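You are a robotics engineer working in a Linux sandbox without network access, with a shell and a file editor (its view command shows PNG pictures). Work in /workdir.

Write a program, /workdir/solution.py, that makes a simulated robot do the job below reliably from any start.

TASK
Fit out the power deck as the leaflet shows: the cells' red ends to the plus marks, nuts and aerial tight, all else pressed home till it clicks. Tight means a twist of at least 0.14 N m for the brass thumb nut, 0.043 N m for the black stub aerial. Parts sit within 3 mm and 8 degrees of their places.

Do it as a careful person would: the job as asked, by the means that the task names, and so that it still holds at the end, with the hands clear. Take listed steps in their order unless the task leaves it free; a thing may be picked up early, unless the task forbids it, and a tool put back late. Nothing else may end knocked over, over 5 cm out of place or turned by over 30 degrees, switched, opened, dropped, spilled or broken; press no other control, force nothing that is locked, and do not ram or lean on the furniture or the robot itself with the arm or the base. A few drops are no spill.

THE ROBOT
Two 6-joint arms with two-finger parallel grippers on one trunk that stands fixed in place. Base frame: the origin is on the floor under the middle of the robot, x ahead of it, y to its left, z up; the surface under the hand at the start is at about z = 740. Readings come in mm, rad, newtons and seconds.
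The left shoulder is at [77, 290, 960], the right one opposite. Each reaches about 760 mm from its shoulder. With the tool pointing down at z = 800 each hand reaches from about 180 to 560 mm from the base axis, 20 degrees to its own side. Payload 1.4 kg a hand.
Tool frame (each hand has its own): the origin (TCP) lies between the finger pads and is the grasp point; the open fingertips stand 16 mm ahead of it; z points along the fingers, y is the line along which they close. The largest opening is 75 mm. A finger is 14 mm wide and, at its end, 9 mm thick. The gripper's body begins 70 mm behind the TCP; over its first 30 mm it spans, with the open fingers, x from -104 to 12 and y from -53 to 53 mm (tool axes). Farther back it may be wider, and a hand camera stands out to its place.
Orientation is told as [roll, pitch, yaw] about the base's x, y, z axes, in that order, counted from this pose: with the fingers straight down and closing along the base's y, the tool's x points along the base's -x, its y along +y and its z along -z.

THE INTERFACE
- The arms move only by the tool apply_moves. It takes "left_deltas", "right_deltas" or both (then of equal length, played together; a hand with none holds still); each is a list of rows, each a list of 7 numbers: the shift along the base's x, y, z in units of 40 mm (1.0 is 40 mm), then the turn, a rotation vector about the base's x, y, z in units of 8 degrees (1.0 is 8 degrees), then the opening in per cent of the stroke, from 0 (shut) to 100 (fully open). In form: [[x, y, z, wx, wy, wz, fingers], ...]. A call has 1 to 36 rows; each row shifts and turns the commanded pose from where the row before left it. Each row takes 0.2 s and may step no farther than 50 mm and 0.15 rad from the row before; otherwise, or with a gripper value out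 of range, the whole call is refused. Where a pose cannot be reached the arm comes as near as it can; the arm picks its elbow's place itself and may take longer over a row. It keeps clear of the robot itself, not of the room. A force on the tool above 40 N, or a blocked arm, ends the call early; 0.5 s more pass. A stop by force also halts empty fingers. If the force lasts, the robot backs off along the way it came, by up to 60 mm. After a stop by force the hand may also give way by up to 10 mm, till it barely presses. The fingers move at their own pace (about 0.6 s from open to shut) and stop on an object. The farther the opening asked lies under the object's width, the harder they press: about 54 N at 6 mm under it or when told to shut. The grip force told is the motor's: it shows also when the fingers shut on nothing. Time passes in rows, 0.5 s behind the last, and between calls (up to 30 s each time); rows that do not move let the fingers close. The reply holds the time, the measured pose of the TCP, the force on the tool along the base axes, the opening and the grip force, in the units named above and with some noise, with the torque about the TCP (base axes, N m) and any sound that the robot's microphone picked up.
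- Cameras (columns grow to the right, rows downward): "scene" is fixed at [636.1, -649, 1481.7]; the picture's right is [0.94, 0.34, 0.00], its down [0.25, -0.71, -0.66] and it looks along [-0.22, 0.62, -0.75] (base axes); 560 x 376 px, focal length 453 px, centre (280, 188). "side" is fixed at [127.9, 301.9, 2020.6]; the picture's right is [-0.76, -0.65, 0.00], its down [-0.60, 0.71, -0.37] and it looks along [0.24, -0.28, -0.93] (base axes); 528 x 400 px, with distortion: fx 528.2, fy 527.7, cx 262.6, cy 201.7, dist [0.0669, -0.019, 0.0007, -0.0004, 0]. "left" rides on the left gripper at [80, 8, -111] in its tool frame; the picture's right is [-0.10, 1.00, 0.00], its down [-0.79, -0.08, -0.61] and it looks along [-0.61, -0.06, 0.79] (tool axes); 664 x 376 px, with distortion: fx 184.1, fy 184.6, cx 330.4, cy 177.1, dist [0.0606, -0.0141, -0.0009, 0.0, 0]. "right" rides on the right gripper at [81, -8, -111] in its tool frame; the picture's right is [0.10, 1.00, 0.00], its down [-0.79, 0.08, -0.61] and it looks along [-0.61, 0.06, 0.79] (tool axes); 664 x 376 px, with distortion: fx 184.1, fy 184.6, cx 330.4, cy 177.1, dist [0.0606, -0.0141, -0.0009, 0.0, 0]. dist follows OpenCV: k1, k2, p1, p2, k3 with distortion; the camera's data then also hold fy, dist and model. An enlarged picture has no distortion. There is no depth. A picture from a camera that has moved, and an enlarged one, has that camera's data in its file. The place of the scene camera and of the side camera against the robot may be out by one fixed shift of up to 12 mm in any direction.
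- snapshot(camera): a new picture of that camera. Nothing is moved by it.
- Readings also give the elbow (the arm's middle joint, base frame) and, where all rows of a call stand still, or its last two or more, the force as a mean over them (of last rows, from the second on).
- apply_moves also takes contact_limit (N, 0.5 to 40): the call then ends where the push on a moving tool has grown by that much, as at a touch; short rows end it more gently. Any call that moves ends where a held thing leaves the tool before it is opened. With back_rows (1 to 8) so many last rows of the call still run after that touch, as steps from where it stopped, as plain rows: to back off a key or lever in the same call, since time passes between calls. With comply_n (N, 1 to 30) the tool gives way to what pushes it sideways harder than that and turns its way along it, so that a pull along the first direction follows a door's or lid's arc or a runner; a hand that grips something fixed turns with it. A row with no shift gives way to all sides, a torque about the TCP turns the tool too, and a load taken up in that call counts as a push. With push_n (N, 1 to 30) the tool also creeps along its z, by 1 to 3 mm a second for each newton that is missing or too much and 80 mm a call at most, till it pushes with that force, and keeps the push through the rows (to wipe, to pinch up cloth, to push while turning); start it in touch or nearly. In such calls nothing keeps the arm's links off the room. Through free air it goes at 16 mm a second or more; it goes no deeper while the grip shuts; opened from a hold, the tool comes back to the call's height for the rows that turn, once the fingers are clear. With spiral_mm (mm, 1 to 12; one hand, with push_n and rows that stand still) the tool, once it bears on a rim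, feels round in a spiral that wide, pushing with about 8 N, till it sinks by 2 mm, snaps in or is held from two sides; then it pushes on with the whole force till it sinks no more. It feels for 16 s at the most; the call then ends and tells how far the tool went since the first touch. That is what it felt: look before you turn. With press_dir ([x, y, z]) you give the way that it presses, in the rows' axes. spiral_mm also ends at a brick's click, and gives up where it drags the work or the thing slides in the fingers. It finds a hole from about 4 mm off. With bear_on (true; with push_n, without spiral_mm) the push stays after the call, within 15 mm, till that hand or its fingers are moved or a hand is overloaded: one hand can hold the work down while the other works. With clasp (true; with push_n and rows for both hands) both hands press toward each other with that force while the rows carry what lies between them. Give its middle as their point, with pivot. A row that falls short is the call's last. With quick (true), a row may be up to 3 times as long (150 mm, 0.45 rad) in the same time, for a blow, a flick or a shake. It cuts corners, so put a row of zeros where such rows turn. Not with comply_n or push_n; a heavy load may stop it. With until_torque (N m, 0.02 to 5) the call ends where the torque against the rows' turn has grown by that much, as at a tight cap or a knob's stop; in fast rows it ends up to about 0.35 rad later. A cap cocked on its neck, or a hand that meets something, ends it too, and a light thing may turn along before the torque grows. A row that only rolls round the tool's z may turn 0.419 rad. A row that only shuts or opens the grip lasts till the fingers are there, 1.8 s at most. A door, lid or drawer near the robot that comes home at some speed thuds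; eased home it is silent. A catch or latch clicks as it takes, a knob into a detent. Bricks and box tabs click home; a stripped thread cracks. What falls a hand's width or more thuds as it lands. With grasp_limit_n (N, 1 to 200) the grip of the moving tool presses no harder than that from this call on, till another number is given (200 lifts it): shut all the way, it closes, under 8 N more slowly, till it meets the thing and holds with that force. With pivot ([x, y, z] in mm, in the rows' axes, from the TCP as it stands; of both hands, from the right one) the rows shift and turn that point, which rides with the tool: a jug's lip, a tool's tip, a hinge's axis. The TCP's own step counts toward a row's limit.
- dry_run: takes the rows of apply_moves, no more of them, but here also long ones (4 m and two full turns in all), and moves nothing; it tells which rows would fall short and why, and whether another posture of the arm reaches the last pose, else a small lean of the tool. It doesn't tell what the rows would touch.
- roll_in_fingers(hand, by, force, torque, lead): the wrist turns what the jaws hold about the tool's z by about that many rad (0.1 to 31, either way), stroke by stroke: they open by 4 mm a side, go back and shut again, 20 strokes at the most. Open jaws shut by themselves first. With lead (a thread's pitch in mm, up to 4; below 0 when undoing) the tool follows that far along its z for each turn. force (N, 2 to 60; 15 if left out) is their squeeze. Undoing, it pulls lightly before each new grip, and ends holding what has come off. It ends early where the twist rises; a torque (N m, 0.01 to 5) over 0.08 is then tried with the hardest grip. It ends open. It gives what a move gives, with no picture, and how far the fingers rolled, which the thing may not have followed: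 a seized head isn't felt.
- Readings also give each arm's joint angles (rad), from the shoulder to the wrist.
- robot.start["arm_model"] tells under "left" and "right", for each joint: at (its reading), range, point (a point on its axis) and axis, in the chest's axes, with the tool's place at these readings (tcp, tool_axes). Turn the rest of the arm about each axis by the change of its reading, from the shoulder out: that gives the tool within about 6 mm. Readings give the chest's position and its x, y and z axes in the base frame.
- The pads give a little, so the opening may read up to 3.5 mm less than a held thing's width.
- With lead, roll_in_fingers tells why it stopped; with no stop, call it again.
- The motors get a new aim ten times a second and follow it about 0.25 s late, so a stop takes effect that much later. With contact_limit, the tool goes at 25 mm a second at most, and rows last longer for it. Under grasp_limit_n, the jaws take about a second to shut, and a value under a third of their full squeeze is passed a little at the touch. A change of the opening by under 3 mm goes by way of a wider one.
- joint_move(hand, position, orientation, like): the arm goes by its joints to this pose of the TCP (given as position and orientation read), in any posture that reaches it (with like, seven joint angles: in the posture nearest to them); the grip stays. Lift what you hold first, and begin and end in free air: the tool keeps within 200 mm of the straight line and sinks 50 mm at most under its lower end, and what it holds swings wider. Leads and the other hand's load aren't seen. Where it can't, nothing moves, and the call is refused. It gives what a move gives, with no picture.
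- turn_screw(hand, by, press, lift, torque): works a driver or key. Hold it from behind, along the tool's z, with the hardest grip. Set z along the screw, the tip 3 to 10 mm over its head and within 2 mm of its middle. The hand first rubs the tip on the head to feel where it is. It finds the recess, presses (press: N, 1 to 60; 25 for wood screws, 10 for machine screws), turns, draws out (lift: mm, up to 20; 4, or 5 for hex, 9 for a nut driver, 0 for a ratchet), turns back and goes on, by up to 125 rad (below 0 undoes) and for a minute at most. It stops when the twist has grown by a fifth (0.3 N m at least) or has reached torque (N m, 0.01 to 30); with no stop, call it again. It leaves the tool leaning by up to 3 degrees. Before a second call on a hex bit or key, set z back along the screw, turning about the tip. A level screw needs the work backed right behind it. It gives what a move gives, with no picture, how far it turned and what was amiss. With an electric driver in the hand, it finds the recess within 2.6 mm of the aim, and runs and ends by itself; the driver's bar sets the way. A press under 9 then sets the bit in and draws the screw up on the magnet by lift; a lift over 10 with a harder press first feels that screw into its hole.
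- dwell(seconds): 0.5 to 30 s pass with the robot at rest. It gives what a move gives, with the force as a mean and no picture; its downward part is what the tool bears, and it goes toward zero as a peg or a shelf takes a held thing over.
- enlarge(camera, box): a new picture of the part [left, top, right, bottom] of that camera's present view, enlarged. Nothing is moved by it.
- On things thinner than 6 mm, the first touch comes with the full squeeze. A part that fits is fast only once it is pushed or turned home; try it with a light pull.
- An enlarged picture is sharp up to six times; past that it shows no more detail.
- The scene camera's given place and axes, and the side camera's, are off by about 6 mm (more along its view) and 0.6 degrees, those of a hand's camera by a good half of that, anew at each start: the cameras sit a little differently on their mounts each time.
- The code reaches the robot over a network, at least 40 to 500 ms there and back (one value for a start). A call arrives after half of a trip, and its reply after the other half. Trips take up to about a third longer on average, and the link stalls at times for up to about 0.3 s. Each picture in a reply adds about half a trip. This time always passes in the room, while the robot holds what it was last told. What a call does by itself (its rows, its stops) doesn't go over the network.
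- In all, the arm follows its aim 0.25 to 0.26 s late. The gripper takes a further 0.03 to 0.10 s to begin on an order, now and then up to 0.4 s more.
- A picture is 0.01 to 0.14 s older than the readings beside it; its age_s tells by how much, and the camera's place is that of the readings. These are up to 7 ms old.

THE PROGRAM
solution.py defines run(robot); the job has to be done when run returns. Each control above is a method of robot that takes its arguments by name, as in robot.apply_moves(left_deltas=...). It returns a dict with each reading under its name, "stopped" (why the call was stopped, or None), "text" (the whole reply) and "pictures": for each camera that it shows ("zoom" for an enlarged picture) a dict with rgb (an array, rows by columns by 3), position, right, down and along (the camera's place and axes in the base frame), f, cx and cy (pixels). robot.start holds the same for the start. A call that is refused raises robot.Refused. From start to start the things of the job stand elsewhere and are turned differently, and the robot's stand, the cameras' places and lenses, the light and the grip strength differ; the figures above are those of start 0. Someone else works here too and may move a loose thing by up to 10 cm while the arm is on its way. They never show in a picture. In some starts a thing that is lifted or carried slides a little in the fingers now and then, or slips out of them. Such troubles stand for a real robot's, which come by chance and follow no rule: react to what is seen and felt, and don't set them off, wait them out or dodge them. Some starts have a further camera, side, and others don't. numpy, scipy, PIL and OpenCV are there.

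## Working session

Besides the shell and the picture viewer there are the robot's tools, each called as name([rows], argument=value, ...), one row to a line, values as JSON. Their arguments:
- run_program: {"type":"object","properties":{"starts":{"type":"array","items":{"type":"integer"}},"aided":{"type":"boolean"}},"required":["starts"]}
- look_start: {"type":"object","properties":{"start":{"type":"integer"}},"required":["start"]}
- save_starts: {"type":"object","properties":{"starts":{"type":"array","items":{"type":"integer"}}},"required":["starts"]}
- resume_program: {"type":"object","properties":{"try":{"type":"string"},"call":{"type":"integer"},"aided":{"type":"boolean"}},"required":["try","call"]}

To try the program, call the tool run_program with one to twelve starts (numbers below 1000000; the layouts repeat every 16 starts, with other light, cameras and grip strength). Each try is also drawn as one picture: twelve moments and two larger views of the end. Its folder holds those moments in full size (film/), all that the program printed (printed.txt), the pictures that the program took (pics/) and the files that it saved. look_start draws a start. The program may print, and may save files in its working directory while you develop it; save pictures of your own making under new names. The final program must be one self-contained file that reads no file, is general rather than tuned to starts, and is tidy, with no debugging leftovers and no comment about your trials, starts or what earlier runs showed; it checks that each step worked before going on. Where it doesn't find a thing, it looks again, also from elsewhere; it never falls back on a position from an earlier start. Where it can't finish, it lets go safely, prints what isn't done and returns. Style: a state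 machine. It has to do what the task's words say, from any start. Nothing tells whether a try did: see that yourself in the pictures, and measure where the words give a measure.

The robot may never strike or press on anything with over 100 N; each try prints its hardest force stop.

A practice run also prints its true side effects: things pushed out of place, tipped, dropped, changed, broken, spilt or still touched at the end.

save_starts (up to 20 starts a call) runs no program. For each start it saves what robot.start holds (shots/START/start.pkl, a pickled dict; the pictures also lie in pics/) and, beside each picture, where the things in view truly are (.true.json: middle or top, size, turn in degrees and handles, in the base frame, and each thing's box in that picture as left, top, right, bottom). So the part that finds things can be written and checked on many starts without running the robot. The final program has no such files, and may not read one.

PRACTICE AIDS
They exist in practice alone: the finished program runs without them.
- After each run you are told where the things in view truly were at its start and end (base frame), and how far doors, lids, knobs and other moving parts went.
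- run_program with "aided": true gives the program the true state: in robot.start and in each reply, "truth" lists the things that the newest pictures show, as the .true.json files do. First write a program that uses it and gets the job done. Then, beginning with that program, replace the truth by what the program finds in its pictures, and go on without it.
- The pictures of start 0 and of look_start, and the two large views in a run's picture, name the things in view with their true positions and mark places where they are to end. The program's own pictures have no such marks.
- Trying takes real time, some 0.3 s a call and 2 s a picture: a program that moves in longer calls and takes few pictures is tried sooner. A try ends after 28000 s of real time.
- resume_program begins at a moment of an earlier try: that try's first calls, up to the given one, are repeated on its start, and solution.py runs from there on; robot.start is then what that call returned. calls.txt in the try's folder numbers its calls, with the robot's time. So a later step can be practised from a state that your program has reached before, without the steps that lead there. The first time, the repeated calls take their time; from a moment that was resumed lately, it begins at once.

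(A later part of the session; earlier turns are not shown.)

```bash
cd /workdir && ls . src dev runs && wc -l src/*.py
```

```text
.:
__pycache__
dev
mont.py
pics
runs
shots
solution.py
src
start0
t1.py

dev:
ba.py
base.py
data.py
det.py
e1.py
e2.py
e3.py
e4.py
e5.py
e6.py
e7.py
e8.py
fit_fingers.py
fit_parts.py
kin_data.pkl
kin_err.py
kin_fit.py
kin_test.py
layouts.json
log.py
m_deck.py
m_parts.py
mk.sh
mos.py
par_aerial.json
par_board.json
par_cell.json
par_charger.json
par_clamp.json
par_deck.json
par_driver.json
par_finger.json
par_fuse.json
par_link.json
par_nut.json
par_receiver.json
par_relay.json
sheet.py
t.py
v.py
views_aerial.pkl
views_board.pkl
views_cell.pkl
views_charger.pkl
views_clamp.pkl
views_deck.pkl
views_deck2.pkl
views_driver.pkl
views_fuse.pkl
views_link.pkl
views_nut.pkl
views_receiver.pkl
views_relay.pkl
wrap.py

runs:
002_start0
003_start12
004_start0
005_start0
005_start16
005_start32
005_start48
006_start0
006_start1
006_start3
006_start9
007_start0
008_start0
009_start12
009_start2
010_start17
010_start18
010_start21
010_start22
010_start23
010_start26
010_start28
010_start30
010_start31
011_start17
011_start18
011_start22
011_start28
012_start17
012_start18
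012_start22
012_start28
013_start17
014_start17

src:
a_geom.py
b_kin.py
c_shapes.py
d_vision.py
e_kit.py
f_arm.py
g_find.py
  107 src/a_geom.py
   79 src/b_kin.py
  141 src/c_shapes.py
  314 src/d_vision.py
  174 src/e_kit.py
  203 src/f_arm.py
  121 src/g_find.py
 1139 total
```

```bash
cd /workdir && cat src/a_geom.py src/b_kin.py src/c_shapes.py
```

```text
import functools
import math

import cv2
import numpy as np
from scipy import ndimage, optimize
from scipy.spatial.transform import Rotation

# ---------------------------------------------------------------------------
# Geometry: poses are 4 x 4 matrices, lengths are in mm, angles in rad
# ---------------------------------------------------------------------------

TABLE_Z = 740.0
DEG = math.pi / 180
TOOL_DOWN = np.diag([-1.0, 1.0, -1.0])


def rot(vector):
    return cv2.Rodrigues(np.asarray(vector, float).reshape(3, 1))[0]


def rotvec(matrix):
    return Rotation.from_matrix(matrix[:3, :3]).as_rotvec()


def rot_x(a):
    return rot([a, 0, 0])


def rot_y(a):
    return rot([0, a, 0])


def rot_z(a):
    return rot([0, 0, a])


def pose(place=(0, 0, 0), turn=None):
    out = np.eye(4)
    out[:3, 3] = place
    if turn is not None:
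        out[:3, :3] = turn
    return out


def inv(p):
    return pose(-p[:3, :3].T @ p[:3, 3], p[:3, :3].T)


def apply(p, points):
    return np.asarray(points, float) @ p[:3, :3].T + p[:3, 3]


def shifted(p, by):
    out = p.copy()
    out[:3, 3] += by
    return out


def twist(x):
    """The pose of a shift x[:3] and a rotation vector x[3:6]."""
    return pose(x[:3], rot(x[3:6]))


def untwist(p):
    return np.r_[p[:3, 3], rotvec(p)]


def difference(a, b):
    """Shift and rotation vector, in base axes, that lead from pose a to pose b."""
    return np.r_[b[:3, 3] - a[:3, 3], rotvec(b[:3, :3] @ a[:3, :3].T)]


def moved(p, by):
    return pose(p[:3, 3] + by[:3], rot(by[3:6]) @ p[:3, :3])


def motion_at(lever):
    """The matrix that carries a small shift and turn over to a point `lever` away."""
    out = np.eye(6)
    out[:3, 3:] = np.cross(np.eye(3), lever).T
    return out


def yaw_of(p):
    return math.atan2(p[1, 0], p[0, 0])


def level(p, z):
    """The upright pose at height z that is nearest to p."""
    return pose([*p[:2, 3], z], rot_z(yaw_of(p)))


def wrap(a):
    return (a + math.pi) % (2 * math.pi) - math.pi


def norm(v):
    return float(np.linalg.norm(v))


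def unit(v):
    return np.asarray(v, float) / norm(v)


def tool_pose(position, orientation):
    return pose(position, Rotation.from_euler('xyz', orientation).as_matrix() @ TOOL_DOWN)


# ---------------------------------------------------------------------------
# Arm kinematics
# ---------------------------------------------------------------------------

JOINTS = [0, 1, 3, 4, 5, 6]
UPRIGHT = np.array([0, 0, 90, 90, 90, 0]) * DEG


class Kinematics:
    """Forward and inverse kinematics of one arm, from the robot's own arm model."""

    def __init__(self, start, side):
        model = start['arm_model'][side]
        chest = pose(start['chest position'])
        at = np.array(model['at'])[JOINTS]
        self.limits = np.array(model['range'])[JOINTS]
        self.points, self.axes = [], []
        link = chest
        for point, axis, turn in zip(np.array(model['point'])[JOINTS], np.array(model['axis'])[JOINTS], UPRIGHT - at):
            self.points.append(apply(link, point))
            self.axes.append(np.round(link[:3, :3] @ unit(axis)))
            link = link @ self.about(point, unit(axis), turn)
        self.points, self.axes = np.array(self.points), np.array(self.axes)
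        self.tcp = pose(apply(link, model['tcp']), TOOL_DOWN)
        self.foot = np.r_[self.points[0, :2], 0.0]
        wrist = np.r_[self.points[5, :2], self.points[4, 2]]
        self.wrist_in_tool = apply(inv(self.tcp), wrist)
        self.wrist_drop = self.points[3, 2] - wrist[2]

    @staticmethod
    def about(point, axis, angle):
        turn = rot(axis * angle)
        return pose(point - turn @ point, turn)

    def frames(self, q):
        """The tool's pose, and each joint's point and axis, at joint angles q."""
        link, points, axes = np.eye(4), [], []
        for point, axis, turn in zip(self.points, self.axes, q - UPRIGHT):
            points.append(apply(link, point))
            axes.append(link[:3, :3] @ axis)
            link = link @ self.about(point, axis, turn)
        return link @ self.tcp, np.array(points), np.array(axes)

    def forward(self, q):
        return self.frames(q)[0]

    def inverse(self, tool):
        """Joint angles for a tool pose, or None where the wrist is too far out."""
        wrist = apply(tool, self.wrist_in_tool) - self.foot
        azimuth = math.atan2(wrist[1], wrist[0])
        turn = rot_z(-azimuth) @ tool[:3, :3] @ TOOL_DOWN
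        pitch = math.atan2(turn[0, 2], turn[2, 2])
        lean = -math.asin(np.clip(turn[1, 2], -1, 1))
        roll = math.atan2(turn[1, 0], turn[1, 1])
        shoulder, elbow, knuckle = ((p - self.foot)[[0, 2]] for p in self.points[1:4])
        reach = np.array([norm(wrist[:2]) + self.wrist_drop * math.sin(pitch),
                          wrist[2] + self.wrist_drop * math.cos(pitch)]) - shoulder
        upper, fore = elbow - shoulder, knuckle - elbow
        a, b, c = norm(upper), norm(fore), norm(reach)
        if not abs(a - b) + 20 < c < a + b - 0.5:
            return None
        rise = math.atan2(reach[1], reach[0])
        q2 = math.atan2(upper[1], upper[0]) - rise - math.acos((a * a + c * c - b * b) / (2 * a * c))
        q23 = math.atan2(fore[1], fore[0]) - rise + math.acos((b * b + c * c - a * a) / (2 * b * c))
        return UPRIGHT + [azimuth * self.axes[0, 2], q2, q23 - q2, pitch - q23,
                          lean * self.axes[4, 0], roll * self.axes[5, 2]]

    def margin(self, q):
        """How far the nearest joint is from its end; the elbow must also stay bent."""
        room = np.minimum(q - self.limits[:, 0], self.limits[:, 1] - q)
        return float(min(room.min(), q[2] - 0.36))

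    def length(self, start, end):
        """How many rows at full pace the way by the joints takes."""
        poses = [self.forward(start + (end - start) * share) for share in np.linspace(0, 1, 7)]
        steps = np.array([difference(a, b) for a, b in zip(poses, poses[1:])])
        return 6 * max(np.linalg.norm(steps[:, :3], axis=1).max() / 42, np.linalg.norm(steps[:, 3:], axis=1).max() / 0.13)


# ---------------------------------------------------------------------------
# Shapes: things are made of convex solids whose edges may be rounded
# ---------------------------------------------------------------------------

PALETTE = np.array([(215, 212, 200), (230, 230, 235), (180, 185, 195), (88, 95, 110), (55, 58, 68), (36, 37, 42),
                    (200, 165, 65), (205, 165, 30), (190, 50, 55), (215, 115, 45), (30, 115, 75), (55, 150, 165),
                    (45, 85, 195), (110, 50, 150), (160, 125, 85)])
(CREAM, WHITE, STEEL, GREY, SLATE, BLACK,
 BRASS, YELLOW, RED, ORANGE, GREEN, TEAL,
 BLUE, PURPLE, WOOD) = range(len(PALETTE))


class Solid:
    """The hull of two rings of corners, grown all round by `rounding`."""

    def __init__(self, lower, upper, colour, rounding=0.0, smooth=False, trust=1.0, crease=0.4):
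        self.rings = np.array([lower, upper], float)
        if self.normals()[-1] @ (self.rings[1].mean(0) - self.rings[0].mean(0)) < 0:
            self.rings = self.rings[:, ::-1]
        self.colour, self.rounding, self.smooth = colour, rounding, smooth
        self.trust, self.crease = trust, crease

    def placed(self, where):
        return Solid(*apply(where, self.rings), self.colour, self.rounding, self.smooth, self.trust, self.crease)

    def normals(self):
        """Outward normals of the sides, then of the lower and the upper end."""
        lower, upper = self.rings
        ahead, above = np.roll(lower, -1, 0), np.roll(upper, -1, 0)
        sides = np.cross(above - lower, upper - ahead)
        ends = [np.cross(ring - ring[0], np.roll(ring, -1, 0) - ring[0]).sum(0) for ring in self.rings]
        normals = np.vstack([sides, -ends[0], ends[1]])
        return normals / np.linalg.norm(normals, axis=1, keepdims=True)

    def faces(self):
        lower, upper = self.rings
        return [*np.stack([lower, np.roll(lower, -1, 0), np.roll(upper, -1, 0), upper], 1), lower, upper]


def box(x, y, width, depth, z0, z1, colour, rounding=0.0, **look):
    corners = np.array([[-1, -1], [1, -1], [1, 1], [-1, 1]]) * [width / 2 - rounding, depth / 2 - rounding] + [x, y]
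    return Solid(*(np.c_[corners, np.full(4, z)] for z in (z0 + rounding, z1 - rounding)), colour, rounding, **look)


def cylinder(x, y, diameter, z0, z1, colour, rounding=0.0, top=None, sides=24, **look):
    angles = np.arange(sides) * 2 * math.pi / sides
    circle = np.c_[np.cos(angles), np.sin(angles)] / math.cos(math.pi / sides) ** 0.6
    rings = [np.c_[circle * (d / 2 - rounding) + [x, y], np.full(sides, z)]
             for d, z in ((diameter, z0 + rounding), (top or diameter, z1 - rounding))]
    return Solid(*rings, colour, rounding, smooth=True, **look)


def socket(x, y, width, depth, z0, z1, colour, wall=2.5, lead=1.2, **look):
    """Four walls round a hole, bevelled at its mouth."""
    section = [(0, z0), (0, z1), (wall - lead, z1), (wall, z1 - lead), (wall, z0)]
    mitres = [[(x + i * (width / 2 - inset), y + j * (depth / 2 - inset), z) for inset, z in section]
              for i, j in ((-1, -1), (1, -1), (1, 1), (-1, 1))]
    return [Solid(mitres[k - 1], mitres[k], colour, **look) for k in range(4)]


def patch(x, y, width, depth, z, colour, trust=1.0):
    """A flat mark on a level face."""
    return box(x, y, width, depth, z, z + 0.02, colour, trust=trust, crease=0)


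def spot(x, y, diameter, z, colour, trust=1.0):
    """A round mark or hole on a level face."""
    return cylinder(x, y, diameter, z, z + 0.02, colour, trust=trust, crease=0)


class Shape:
    """Solids in one frame, with points along their edges to be matched against pictures."""

    def __init__(self, solids, spacing=1.2, counts=None):
        self.solids = solids
        self.corners = np.vstack([s.rings.reshape(-1, 3) for s in solids])
        self.colours = np.array([s.colour for s in solids])
        edges, planes, self.first_plane = [], [], []
        for index, solid in enumerate(solids):
            normals, (lower, upper) = solid.normals(), solid.rings
            n, sides = len(lower), normals[:-2]
            for a, b, other, crease in ((lower, np.roll(lower, -1, 0), normals[[-2] * n], solid.crease),
                                        (upper, np.roll(upper, -1, 0), normals[[-1] * n], solid.crease),
                                        (lower, upper, np.roll(sides, 1, 0), 0 if solid.smooth else solid.crease)):
                edges.append(np.c_[a, b, sides, other, np.tile([solid.rounding, solid.trust, crease, index], (n, 1))])
            anchors = np.vstack([lower, lower[:1], upper[:1]])
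            self.first_plane.append(sum(map(len, planes)))
            planes.append(np.c_[normals, (normals * anchors).sum(1) + 0.55 * solid.rounding - 0.06])
        edges, self.planes = np.vstack(edges), np.vstack(planes)
        lengths = np.linalg.norm(edges[:, 3:6] - edges[:, :3], axis=1)
        self.counts = np.diff(np.round(np.r_[0, np.cumsum(lengths)] / spacing)).astype(int) if counts is None else counts
        which = np.repeat(np.arange(len(edges)), self.counts)
        along = (np.arange(len(which)) - (np.cumsum(self.counts) - self.counts)[which] + 0.5) / self.counts[which]
        e = edges[which]
        self.points = e[:, :3] + (e[:, 3:6] - e[:, :3]) * along[:, None]
        self.tangents = (e[:, 3:6] - e[:, :3]) / lengths[which, None]
        self.face_a, self.face_b = e[:, 6:9], e[:, 9:12]
        self.rounding, self.trust, self.crease = e[:, 12:15].T
        self.owner = e[:, 15].astype(int)

    def edges_from(self, eye):
        """Every edge point as it shows from `eye`, its outward direction and its weight (0 if it faces away)."""
        view = eye - self.points
        sees_a, sees_b = (self.face_a * view).sum(1) > 0, (self.face_b * view).sum(1) > 0
        middle = self.face_a + self.face_b
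        middle /= np.linalg.norm(middle, axis=1, keepdims=True)
        outward = np.cross(self.tangents, view)
        outward /= np.linalg.norm(outward, axis=1, keepdims=True) * np.where((outward * middle).sum(1) < 0, -1, 1)[:, None]
        outline = sees_a != sees_b
        points = self.points + self.rounding[:, None] * np.where(outline[:, None], outward, middle)
        return points, outward, self.trust * np.where(outline, 1.0, self.crease * sees_a), outline

    def crossings(self, origins, directions, grow=0.0):
        """Where rays enter and leave each solid, in lengths of their direction vectors."""
        normals = self.planes[:, :3].T.astype(np.float32)
        room = (self.planes[:, 3] + grow).astype(np.float32) - origins.astype(np.float32) @ normals
        speed = directions.astype(np.float32) @ normals
        speed[speed == 0] = 1e-9
        when = room / speed
        return (np.maximum.reduceat(np.where(speed < 0, when, -np.inf), self.first_plane, axis=1),
                np.minimum.reduceat(np.where(speed > 0, when, np.inf), self.first_plane, axis=1))

    def surface_from(self, eye, count):
        """Points scattered over what shows from `eye`, and the solids that they lie on."""
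        low, high = self.corners.min(0), self.corners.max(0)
        rays = low + (high - low) * (np.arange(3 * count)[:, None] * [0.8191725, 0.6710436, 0.5497005] % 1) - eye
        enter, leave = self.crossings(eye[None], rays, 0.08)
        enter = np.where(enter < leave, enter, np.inf)
        hit = np.resize(np.flatnonzero(np.isfinite(enter.min(1))), count)
        return eye + rays[hit] * enter[hit].min(1, keepdims=True), enter[hit].argmin(1)

    def hides(self, points, eye, grow=0.0):
        enter, leave = self.crossings(points, eye - points, grow)
        return ((enter < leave) & (leave > 0.001) & (enter < 1)).any(1)

    def distance(self, points):
        """About how far each point lies outside the shape; negative inside."""
        outside = points.astype(np.float32) @ self.planes[:, :3].T.astype(np.float32) - self.planes[:, 3].astype(np.float32)
        return np.maximum.reduceat(outside, self.first_plane, axis=1).min(1)
```

```bash
cd /workdir && cat src/d_vision.py
```

```text
# ---------------------------------------------------------------------------
# Vision: fitting shapes to the edges in a picture
# ---------------------------------------------------------------------------

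class Picture:
    """An undistorted picture and its pinhole camera."""

    def __init__(self, data, balance=1.0):
        self.rgb = np.ascontiguousarray(data['rgb'] * balance, np.float32)
        self.f, self.centre = float(data['f']), np.array([data['cx'], data['cy']], float) - 0.5
        axes = Rotation.from_matrix(np.array([data['right'], data['down'], data['along']]).T).as_matrix()
        self.told = pose(data['position'], axes)
        self.size = np.array(self.rgb.shape[1::-1])
        self.soft = cv2.GaussianBlur(self.rgb, (0, 0), 0.7)

    def pixels(self, points):
        """Where points given in the camera's frame show."""
        return points[..., :2] / np.maximum(points[..., 2:], 1.0) * self.f + self.centre

    def rays(self, pixels):
        pixels = np.asarray(pixels, float)
        return np.concatenate([(pixels - self.centre) / self.f, np.ones(pixels.shape[:-1] + (1,))], -1)

    def contains(self, pixels, border=0):
        return ((pixels >= border) & (pixels <= self.size - 1 - border)).all(-1)

    def covered(self, things):
        """A mask of the pixels that these (shape, pose, margin) cover."""
        mask = np.zeros(self.size[::-1], np.uint8)
        for shape, where, margin in things:
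            for solid in shape.solids:
                seen = apply(where, solid.rings.reshape(-1, 3))
                if seen[:, 2].max() > 20:
                    hull = cv2.convexHull(np.clip(np.round(self.pixels(seen)), -2e4, 2e4).astype(np.int32))
                    cv2.fillConvexPoly(mask, hull, 1)
                    cv2.polylines(mask, [hull], True, 1, max(1, round(2 * (margin + solid.rounding) * self.f / seen[:, 2].max())))
        return mask > 0

    def sample(self, pixels):
        grid = np.ascontiguousarray(pixels, np.float32)
        return cv2.remap(self.soft, grid, None, cv2.INTER_LINEAR, borderMode=cv2.BORDER_REPLICATE)


class Outline:
    """The edge points of a shape that show in a picture; `blockers` are (shape, pose, margin) in the camera's frame."""

    def __init__(self, picture, shape, where, blockers=(), most=900, border=3):
        eye = inv(where)[:3, 3]
        points, outward, weight, is_outline = shape.edges_from(eye)
        seen = apply(where, points)
        end_on = np.abs((shape.tangents * (points - eye)).sum(1)) > 0.97 * np.linalg.norm(points - eye, axis=1)
        index = np.flatnonzero((weight > 0) & ~end_on & (seen[:, 2] > 20) & picture.contains(picture.pixels(seen), border))
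        if len(index) > 2 * most:
            index = index[np.linspace(0, len(index) - 1, 2 * most).astype(int)]
        index = index[~shape.hides(points[index], eye)]
        for other, place, margin in blockers:
            into = inv(place)
            index = index[~other.hides(apply(into, seen[index]), into[:3, 3], margin)]
        self.picture, self.index = picture, index
        self.points, self.outward, self.tangents = points[index], outward[index], shape.tangents[index]
        self.weight, self.is_outline = weight[index], is_outline[index]

    def __len__(self):
        return len(self.index)

    def project(self, where):
        """The points in the camera's frame, their pixels and the edges' outward normals in the picture."""
        seen = apply(where, self.points)
        pixels = self.picture.pixels(seen)
        along = self.picture.pixels(seen + 0.1 * self.tangents @ where[:3, :3].T) - pixels
        normals = np.c_[along[:, 1], -along[:, 0]] / np.linalg.norm(along, axis=1, keepdims=True)
        across = self.picture.pixels(seen + 0.1 * self.outward @ where[:3, :3].T) - pixels
        return seen, pixels, normals * np.where((normals * across).sum(1) < 0, -1, 1)[:, None]


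def edge_candidates(picture, pixels, normals, reach, keep=3):
    """The strongest colour steps across each edge point: their offsets in pixels and their strengths."""
    steps = np.arange(-reach - 2, reach + 3)
    line = pixels[:, None] + steps[:, None] * normals[:, None]
    along = np.c_[-normals[:, 1], normals[:, 0]][:, None]
    profile = sum(picture.sample(line + k * along) for k in (-2, 0, 2)) / 3
    slope = np.linalg.norm(profile[:, 2:] - profile[:, :-2], axis=2) / 2
    before, here, after = slope[:, :-2], slope[:, 1:-1], slope[:, 2:]
    peaks = np.where((here >= before) & (here > after), here, 0)
    best = np.argsort(-peaks, axis=1)[:, :keep]
    before, here, after, strength = (np.take_along_axis(a, best, 1) for a in (before, here, after, peaks))
    return best - reach + np.clip((after - before) / np.maximum(2 * (2 * here - before - after), 1e-6), -0.5, 0.5), strength


def edge_jacobian(picture, seen, normals, pivot):
    """How the edge points move along their normals as the shape shifts and turns about `pivot`."""
    depth = seen[:, 2:]
    shift = picture.f / depth * np.c_[normals, -(normals * seen[:, :2]).sum(1, keepdims=True) / depth]
    return np.c_[shift, np.cross(seen - pivot, shift)]


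def spread(axes, shift, turn):
    """Information matrix of a pose known to within `shift` mm and `turn` degrees along the given axes."""
    both = np.kron(np.eye(2), axes[:3, :3])
    return both @ np.diag(1 / np.r_[np.ones(3) * shift, np.ones(3) * turn * DEG] ** 2) @ both.T


class Fit:
    """A shape's pose in the camera's frame, drawn from `guess` to the picture's edges and held by a prior."""

    def __init__(self, picture, shape, guess, prior, information, blockers=(), reaches=(8, 4, 3), most=900):
        self.pose, self.score, self.count, self.evidence = guess, 0.0, 0, np.zeros((6, 6))
        for reach in reaches:
            self.outline = outline = Outline(picture, shape, self.pose, blockers, most)
            if len(outline) < 12:
                return
            _, pixels, normals = outline.project(self.pose)
            offsets, strength = edge_candidates(picture, pixels, normals, reach)
            targets = (pixels * normals).sum(1, keepdims=True) + offsets
            sure = strength ** 2 / (strength ** 2 + 5.0 ** 2)
            sure *= np.sqrt(strength / np.maximum(strength.max(1, keepdims=True), 1e-6))
            for width in np.geomspace(reach * 0.6, max(0.9, reach * 0.2), 5):
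                seen = apply(self.pose, outline.points)
                errors = targets - (picture.pixels(seen) * normals).sum(1, keepdims=True)
                belief = sure / (1 + (errors / width) ** 2) ** 2
                pick = belief.argmax(1)[:, None]
                error, belief = np.take_along_axis(errors, pick, 1)[:, 0], np.take_along_axis(belief, pick, 1)[:, 0]
                jacobian = edge_jacobian(picture, seen, normals, self.pose[:3, 3])
                noise = 0.6 ** 2 + (0.22 * picture.f / seen[:, 2]) ** 2
                weights = belief * outline.weight / noise
                # Glare and blur make a whole outline swell or shrink, which must not be taken for nearness.
                swell = weights * outline.is_outline
                weighted = jacobian.T * weights - np.outer(swell @ jacobian, swell) / (swell.sum() + 5 / noise.mean())
                self.evidence = weighted @ jacobian
                pull = weighted @ error + information @ difference(self.pose, prior)
                self.pose = moved(self.pose, np.linalg.solve(self.evidence + information, pull))
        self.error, self.belief, self.count = error, belief, len(outline)
        matched = (np.abs(errors) < 1.5) & (strength > 3.0)
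        self.score = float(np.average(matched.any(1), weights=outline.weight))

    def doubt(self, shift, turn):
        """The covariance of what the picture alone says, with so much added for errors common to all its edges."""
        lever = motion_at(-self.pose[:3, :3] @ self.outline.points.mean(0))
        common = lever @ np.linalg.inv(spread(np.eye(4), shift, turn)) @ lever.T
        return np.linalg.inv(self.evidence + spread(np.eye(4), 100, 60)) + common


def colour_bins(rgb):
    return np.clip(rgb, 0, 255).astype(int) // 8 @ [1024, 32, 1]


def colour_density(rgb, blur):
    counts = np.bincount(colour_bins(rgb).ravel(), minlength=32 ** 3).reshape(32, 32, 32)
    return ndimage.gaussian_filter(counts / counts.sum(), blur).ravel().astype(np.float32)


def appearances(colour, metal):
    """How likely a surface is to show in each colour, given shade, glare and the camera's cast."""
    chance, n = np.random.default_rng(0), 40000
    shade = np.exp(chance.normal(-0.2, 0.65, (n, 1)) if metal else chance.normal(0, 0.42, (n, 1)))
    sheen = chance.exponential(np.where(chance.random((n, 1)) < (0.5 if metal else 0.2), 50, 4))
    return colour_density((np.array(colour) * shade + sheen) * chance.normal(1, 0.07, (n, 3)), 0.8)


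APPEARANCES = np.array([appearances(colour, k in (BRASS, STEEL)) for k, colour in enumerate(PALETTE)])


class Cues:
    """Maps of a shrunken picture: where it shows an edge of each direction, and each colour of the kit."""

    DIRECTIONS = 12

    def __init__(self, picture, shrink, reach, blockers=()):
        self.picture, self.shrink, self.reach = picture, shrink, reach
        small = cv2.resize(picture.rgb, None, fx=1 / shrink, fy=1 / shrink, interpolation=cv2.INTER_AREA)
        free = cv2.resize(picture.covered(blockers).astype(np.uint8), small.shape[1::-1]) == 0
        self.common = colour_density(small[free], 1.0) * 0.5 + 1e-5
        colours = self.likeness(np.arange(len(PALETTE))[:, None, None], small)
        small = cv2.GaussianBlur(small, (0, 0), 0.7)
        gx, gy = (cv2.Sobel(small, cv2.CV_32F, *order, scale=1 / 8) for order in ((1, 0), (0, 1)))
        xx, xy, yy = (gx * gx).sum(2), (gx * gy).sum(2), (gy * gy).sum(2)
        edges = []
        for angle in np.arange(self.DIRECTIONS) * math.pi / self.DIRECTIONS:
            c, s = math.cos(angle), math.sin(angle)
            across = np.maximum(c * c * xx + 2 * c * s * xy + s * s * yy, 0)
            edges.append((across / (xx + yy + 1e-3)) ** 4 * np.sqrt(across / (across + 12.0 ** 2)))
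        maps = np.where(free, np.concatenate([edges, colours]), np.float32(0.12))
        maps = np.pad(maps, [(0, 0), *[(2 * reach + 1,) * 2] * 2], constant_values=0.12)
        self.windows = np.lib.stride_tricks.sliding_window_view(maps, (2 * reach + 1,) * 2, axis=(1, 2))

    def likeness(self, colours, rgb):
        """How much more these pixels look like the given colours of the kit than like the picture at large."""
        likely = APPEARANCES[colours, colour_bins(rgb)]
        return likely / (likely + self.common[colour_bins(rgb)])

    def gather(self, pixels, channels):
        spots = np.round((pixels + 0.5) / self.shrink - 0.5).astype(int) + self.reach + 1
        spots = np.clip(spots, 0, np.array(self.windows.shape[2:0:-1]) - 1)
        return self.windows[channels, spots[..., 1], spots[..., 0]]

    def edge_match(self, pixels, normals):
        """For each shift within reach, the mean response at these edge points."""
        ways = np.round(np.arctan2(normals[..., 1], normals[..., 0]) / math.pi * self.DIRECTIONS).astype(int)
        return self.gather(pixels, ways % self.DIRECTIONS).mean(-3)

    def colour_match(self, pixels, colours):
        return self.gather(pixels, self.DIRECTIONS + colours).mean(-3)


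def by_weight(weights, count):
    """Indices spread evenly over the weights."""
    return np.searchsorted(np.cumsum(weights), (np.arange(count) + 0.5) / count * weights.sum())


def swung(picture, where, shift):
    """The pose turned about the camera so that the picture's middle shifts by so many pixels."""
    a, b = unit(picture.rays(picture.size / 2)), unit(picture.rays(picture.size / 2 + shift))
    return pose(turn=rot(np.cross(a, b))) @ where


def search(picture, shape, guesses, radius, blockers=(), keep=3, shrink=2):
    """The best matches of a shape's edges within `radius` pixels of the guessed poses, best first."""
    cues, found = Cues(picture, shrink, int(radius / shrink)), []
    for guess in guesses:
        outline = Outline(picture, shape, guess, blockers, most=200)
        if len(outline) < 12:
            continue
        _, pixels, normals = outline.project(guess)
        chosen = by_weight(outline.weight, 150)
        scores = cues.edge_match(pixels[chosen], normals[chosen])
        for _ in range(2):
            _, score, _, at = cv2.minMaxLoc(scores)
            found.append((score, swung(picture, guess, (np.array(at) - cues.reach) * shrink)))
            cv2.circle(scores, at, 4, 0, -1)
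    found.sort(key=lambda item: -item[0])
    return [where for _, where in found[:keep]]


def locate(picture, shape, guess, covariance, blockers=()):
    """Fit a shape whose pose in the camera's frame is known to within a covariance, searching first if need be."""
    outline, starts, reaches = Outline(picture, shape, guess, blockers, most=200), [guess], (8, 5, 3)
    if len(outline) >= 12:
        seen, _, normals = outline.project(guess)
        jacobian = edge_jacobian(picture, seen, normals, guess[:3, 3])
        doubt = math.sqrt(np.percentile((jacobian @ covariance * jacobian).sum(1), 80))
        if doubt > 3:
            middle, count = outline.points.mean(0), 40 if doubt > 9 else 12
            for change in np.random.default_rng(0).multivariate_normal(np.zeros(6), 1.7 * covariance, count):
                other = moved(guess, change)
                starts.append(swung(picture, other, picture.pixels(apply(guess, middle)) - picture.pixels(apply(other, middle))))
            starts = search(picture, shape, starts, min(3.5 * doubt, 150), blockers, keep=4, shrink=3 if doubt > 9 else 2)
            reaches = (14, 9, 6, 4, 3)
    information = np.linalg.inv(covariance)
    return max((Fit(picture, shape, start, guess, information, blockers, reaches) for start in starts or [guess]),
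               key=lambda fit: fit.score)


def white_balance(picture, shape, where):
    """Gains that take the camera's colour cast off the cream parts of a shape."""
    surface, solids = shape.surface_from(inv(where)[:3, 3], 400)
    pixels = picture.pixels(apply(where, surface))
    rgb = picture.sample(pixels[None])[0][picture.contains(pixels) & (shape.colours[solids] == CREAM)]
    rgb = rgb[(rgb.max(1) < 245) & (rgb.min(1) > 110)]
    if len(rgb) < 15:
        return np.ones(3)
    gains = np.median(PALETTE[CREAM] / rgb * rgb.mean(1, keepdims=True), axis=0)
    return gains / gains.mean()


class Posture:
    """One way in which a shape can rest on the table, with templates to find it by."""

    def __init__(self, shape, rest, turns):
        self.shape, self.rest, self.turns, self.templates = shape, rest, np.asarray(turns), {}
        self.height = apply(rest, shape.corners)[:, 2].max()

    def seen_from(self, elevation):
        """Edge points, their tangents, surface points and their colours at each turn, for an eye toward +x."""
        if elevation not in self.templates:
            shape, rows, views = self.shape, [], {}
            for turn in self.turns:
                near = round(turn / 0.26)
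                if near not in views:
                    eye = apply(inv(self.rest) @ pose(turn=rot_z(-0.26 * near) @ rot_y(-elevation)), [350, 0, 0])
                    points, _, weight, _ = shape.edges_from(eye)
                    edge = by_weight(weight, 250)
                    edge = edge[~shape.hides(points[edge], eye)]
                    edge = edge[by_weight(np.ones(len(edge)), 56)]
                    surface, solids = shape.surface_from(eye, 40)
                    views[near] = points[edge], points[edge] + 0.1 * shape.tangents[edge], surface, shape.colours[solids]
                where = pose(turn=rot_z(turn)) @ self.rest
                rows.append([*(apply(where, points) for points in views[near][:3]), views[near][3]])
            self.templates[elevation] = [np.array(column) for column in zip(*rows)]
        return self.templates[elevation]

    def match(self, cues, camera, pixel):
        """The best score and pose of this posture round a pixel."""
        picture = cues.picture
        place = ground(picture, camera, pixel, TABLE_Z + self.height / 2) - [0, 0, self.height / 2]
        eye = unit(camera[:3, 3] - place)
        facing = rot_z(math.atan2(eye[1], eye[0]))
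        *points, colours = self.seen_from(round(math.asin(eye[2]) / 0.17) * 0.17)
        edge, ahead, surface = (picture.pixels(apply(inv(camera) @ pose(place, facing), p)) for p in points)
        scores = cues.colour_match(surface, colours)
        if scores.max() < 0.3:
            return 0.0, None
        scores *= cues.edge_match(edge, (ahead - edge)[..., ::-1] * [1, -1])
        turn, row, column = np.unravel_index(scores.argmax(), scores.shape)
        pixel = pixel + (np.array([column, row]) - cues.reach) * cues.shrink
        place = ground(picture, camera, pixel, TABLE_Z + self.height / 2) - [0, 0, self.height / 2]
        return float(scores.max()), pose(place, facing @ rot_z(self.turns[turn])) @ self.rest


def ground(picture, camera, pixels, z=TABLE_Z):
    """Where the rays through pixels come down to a height."""
    rays = picture.rays(pixels) @ camera[:3, :3].T
    return camera[:3, 3] + rays * (z - camera[2, 3]) / np.minimum(rays[..., 2:], -1e-3)
```

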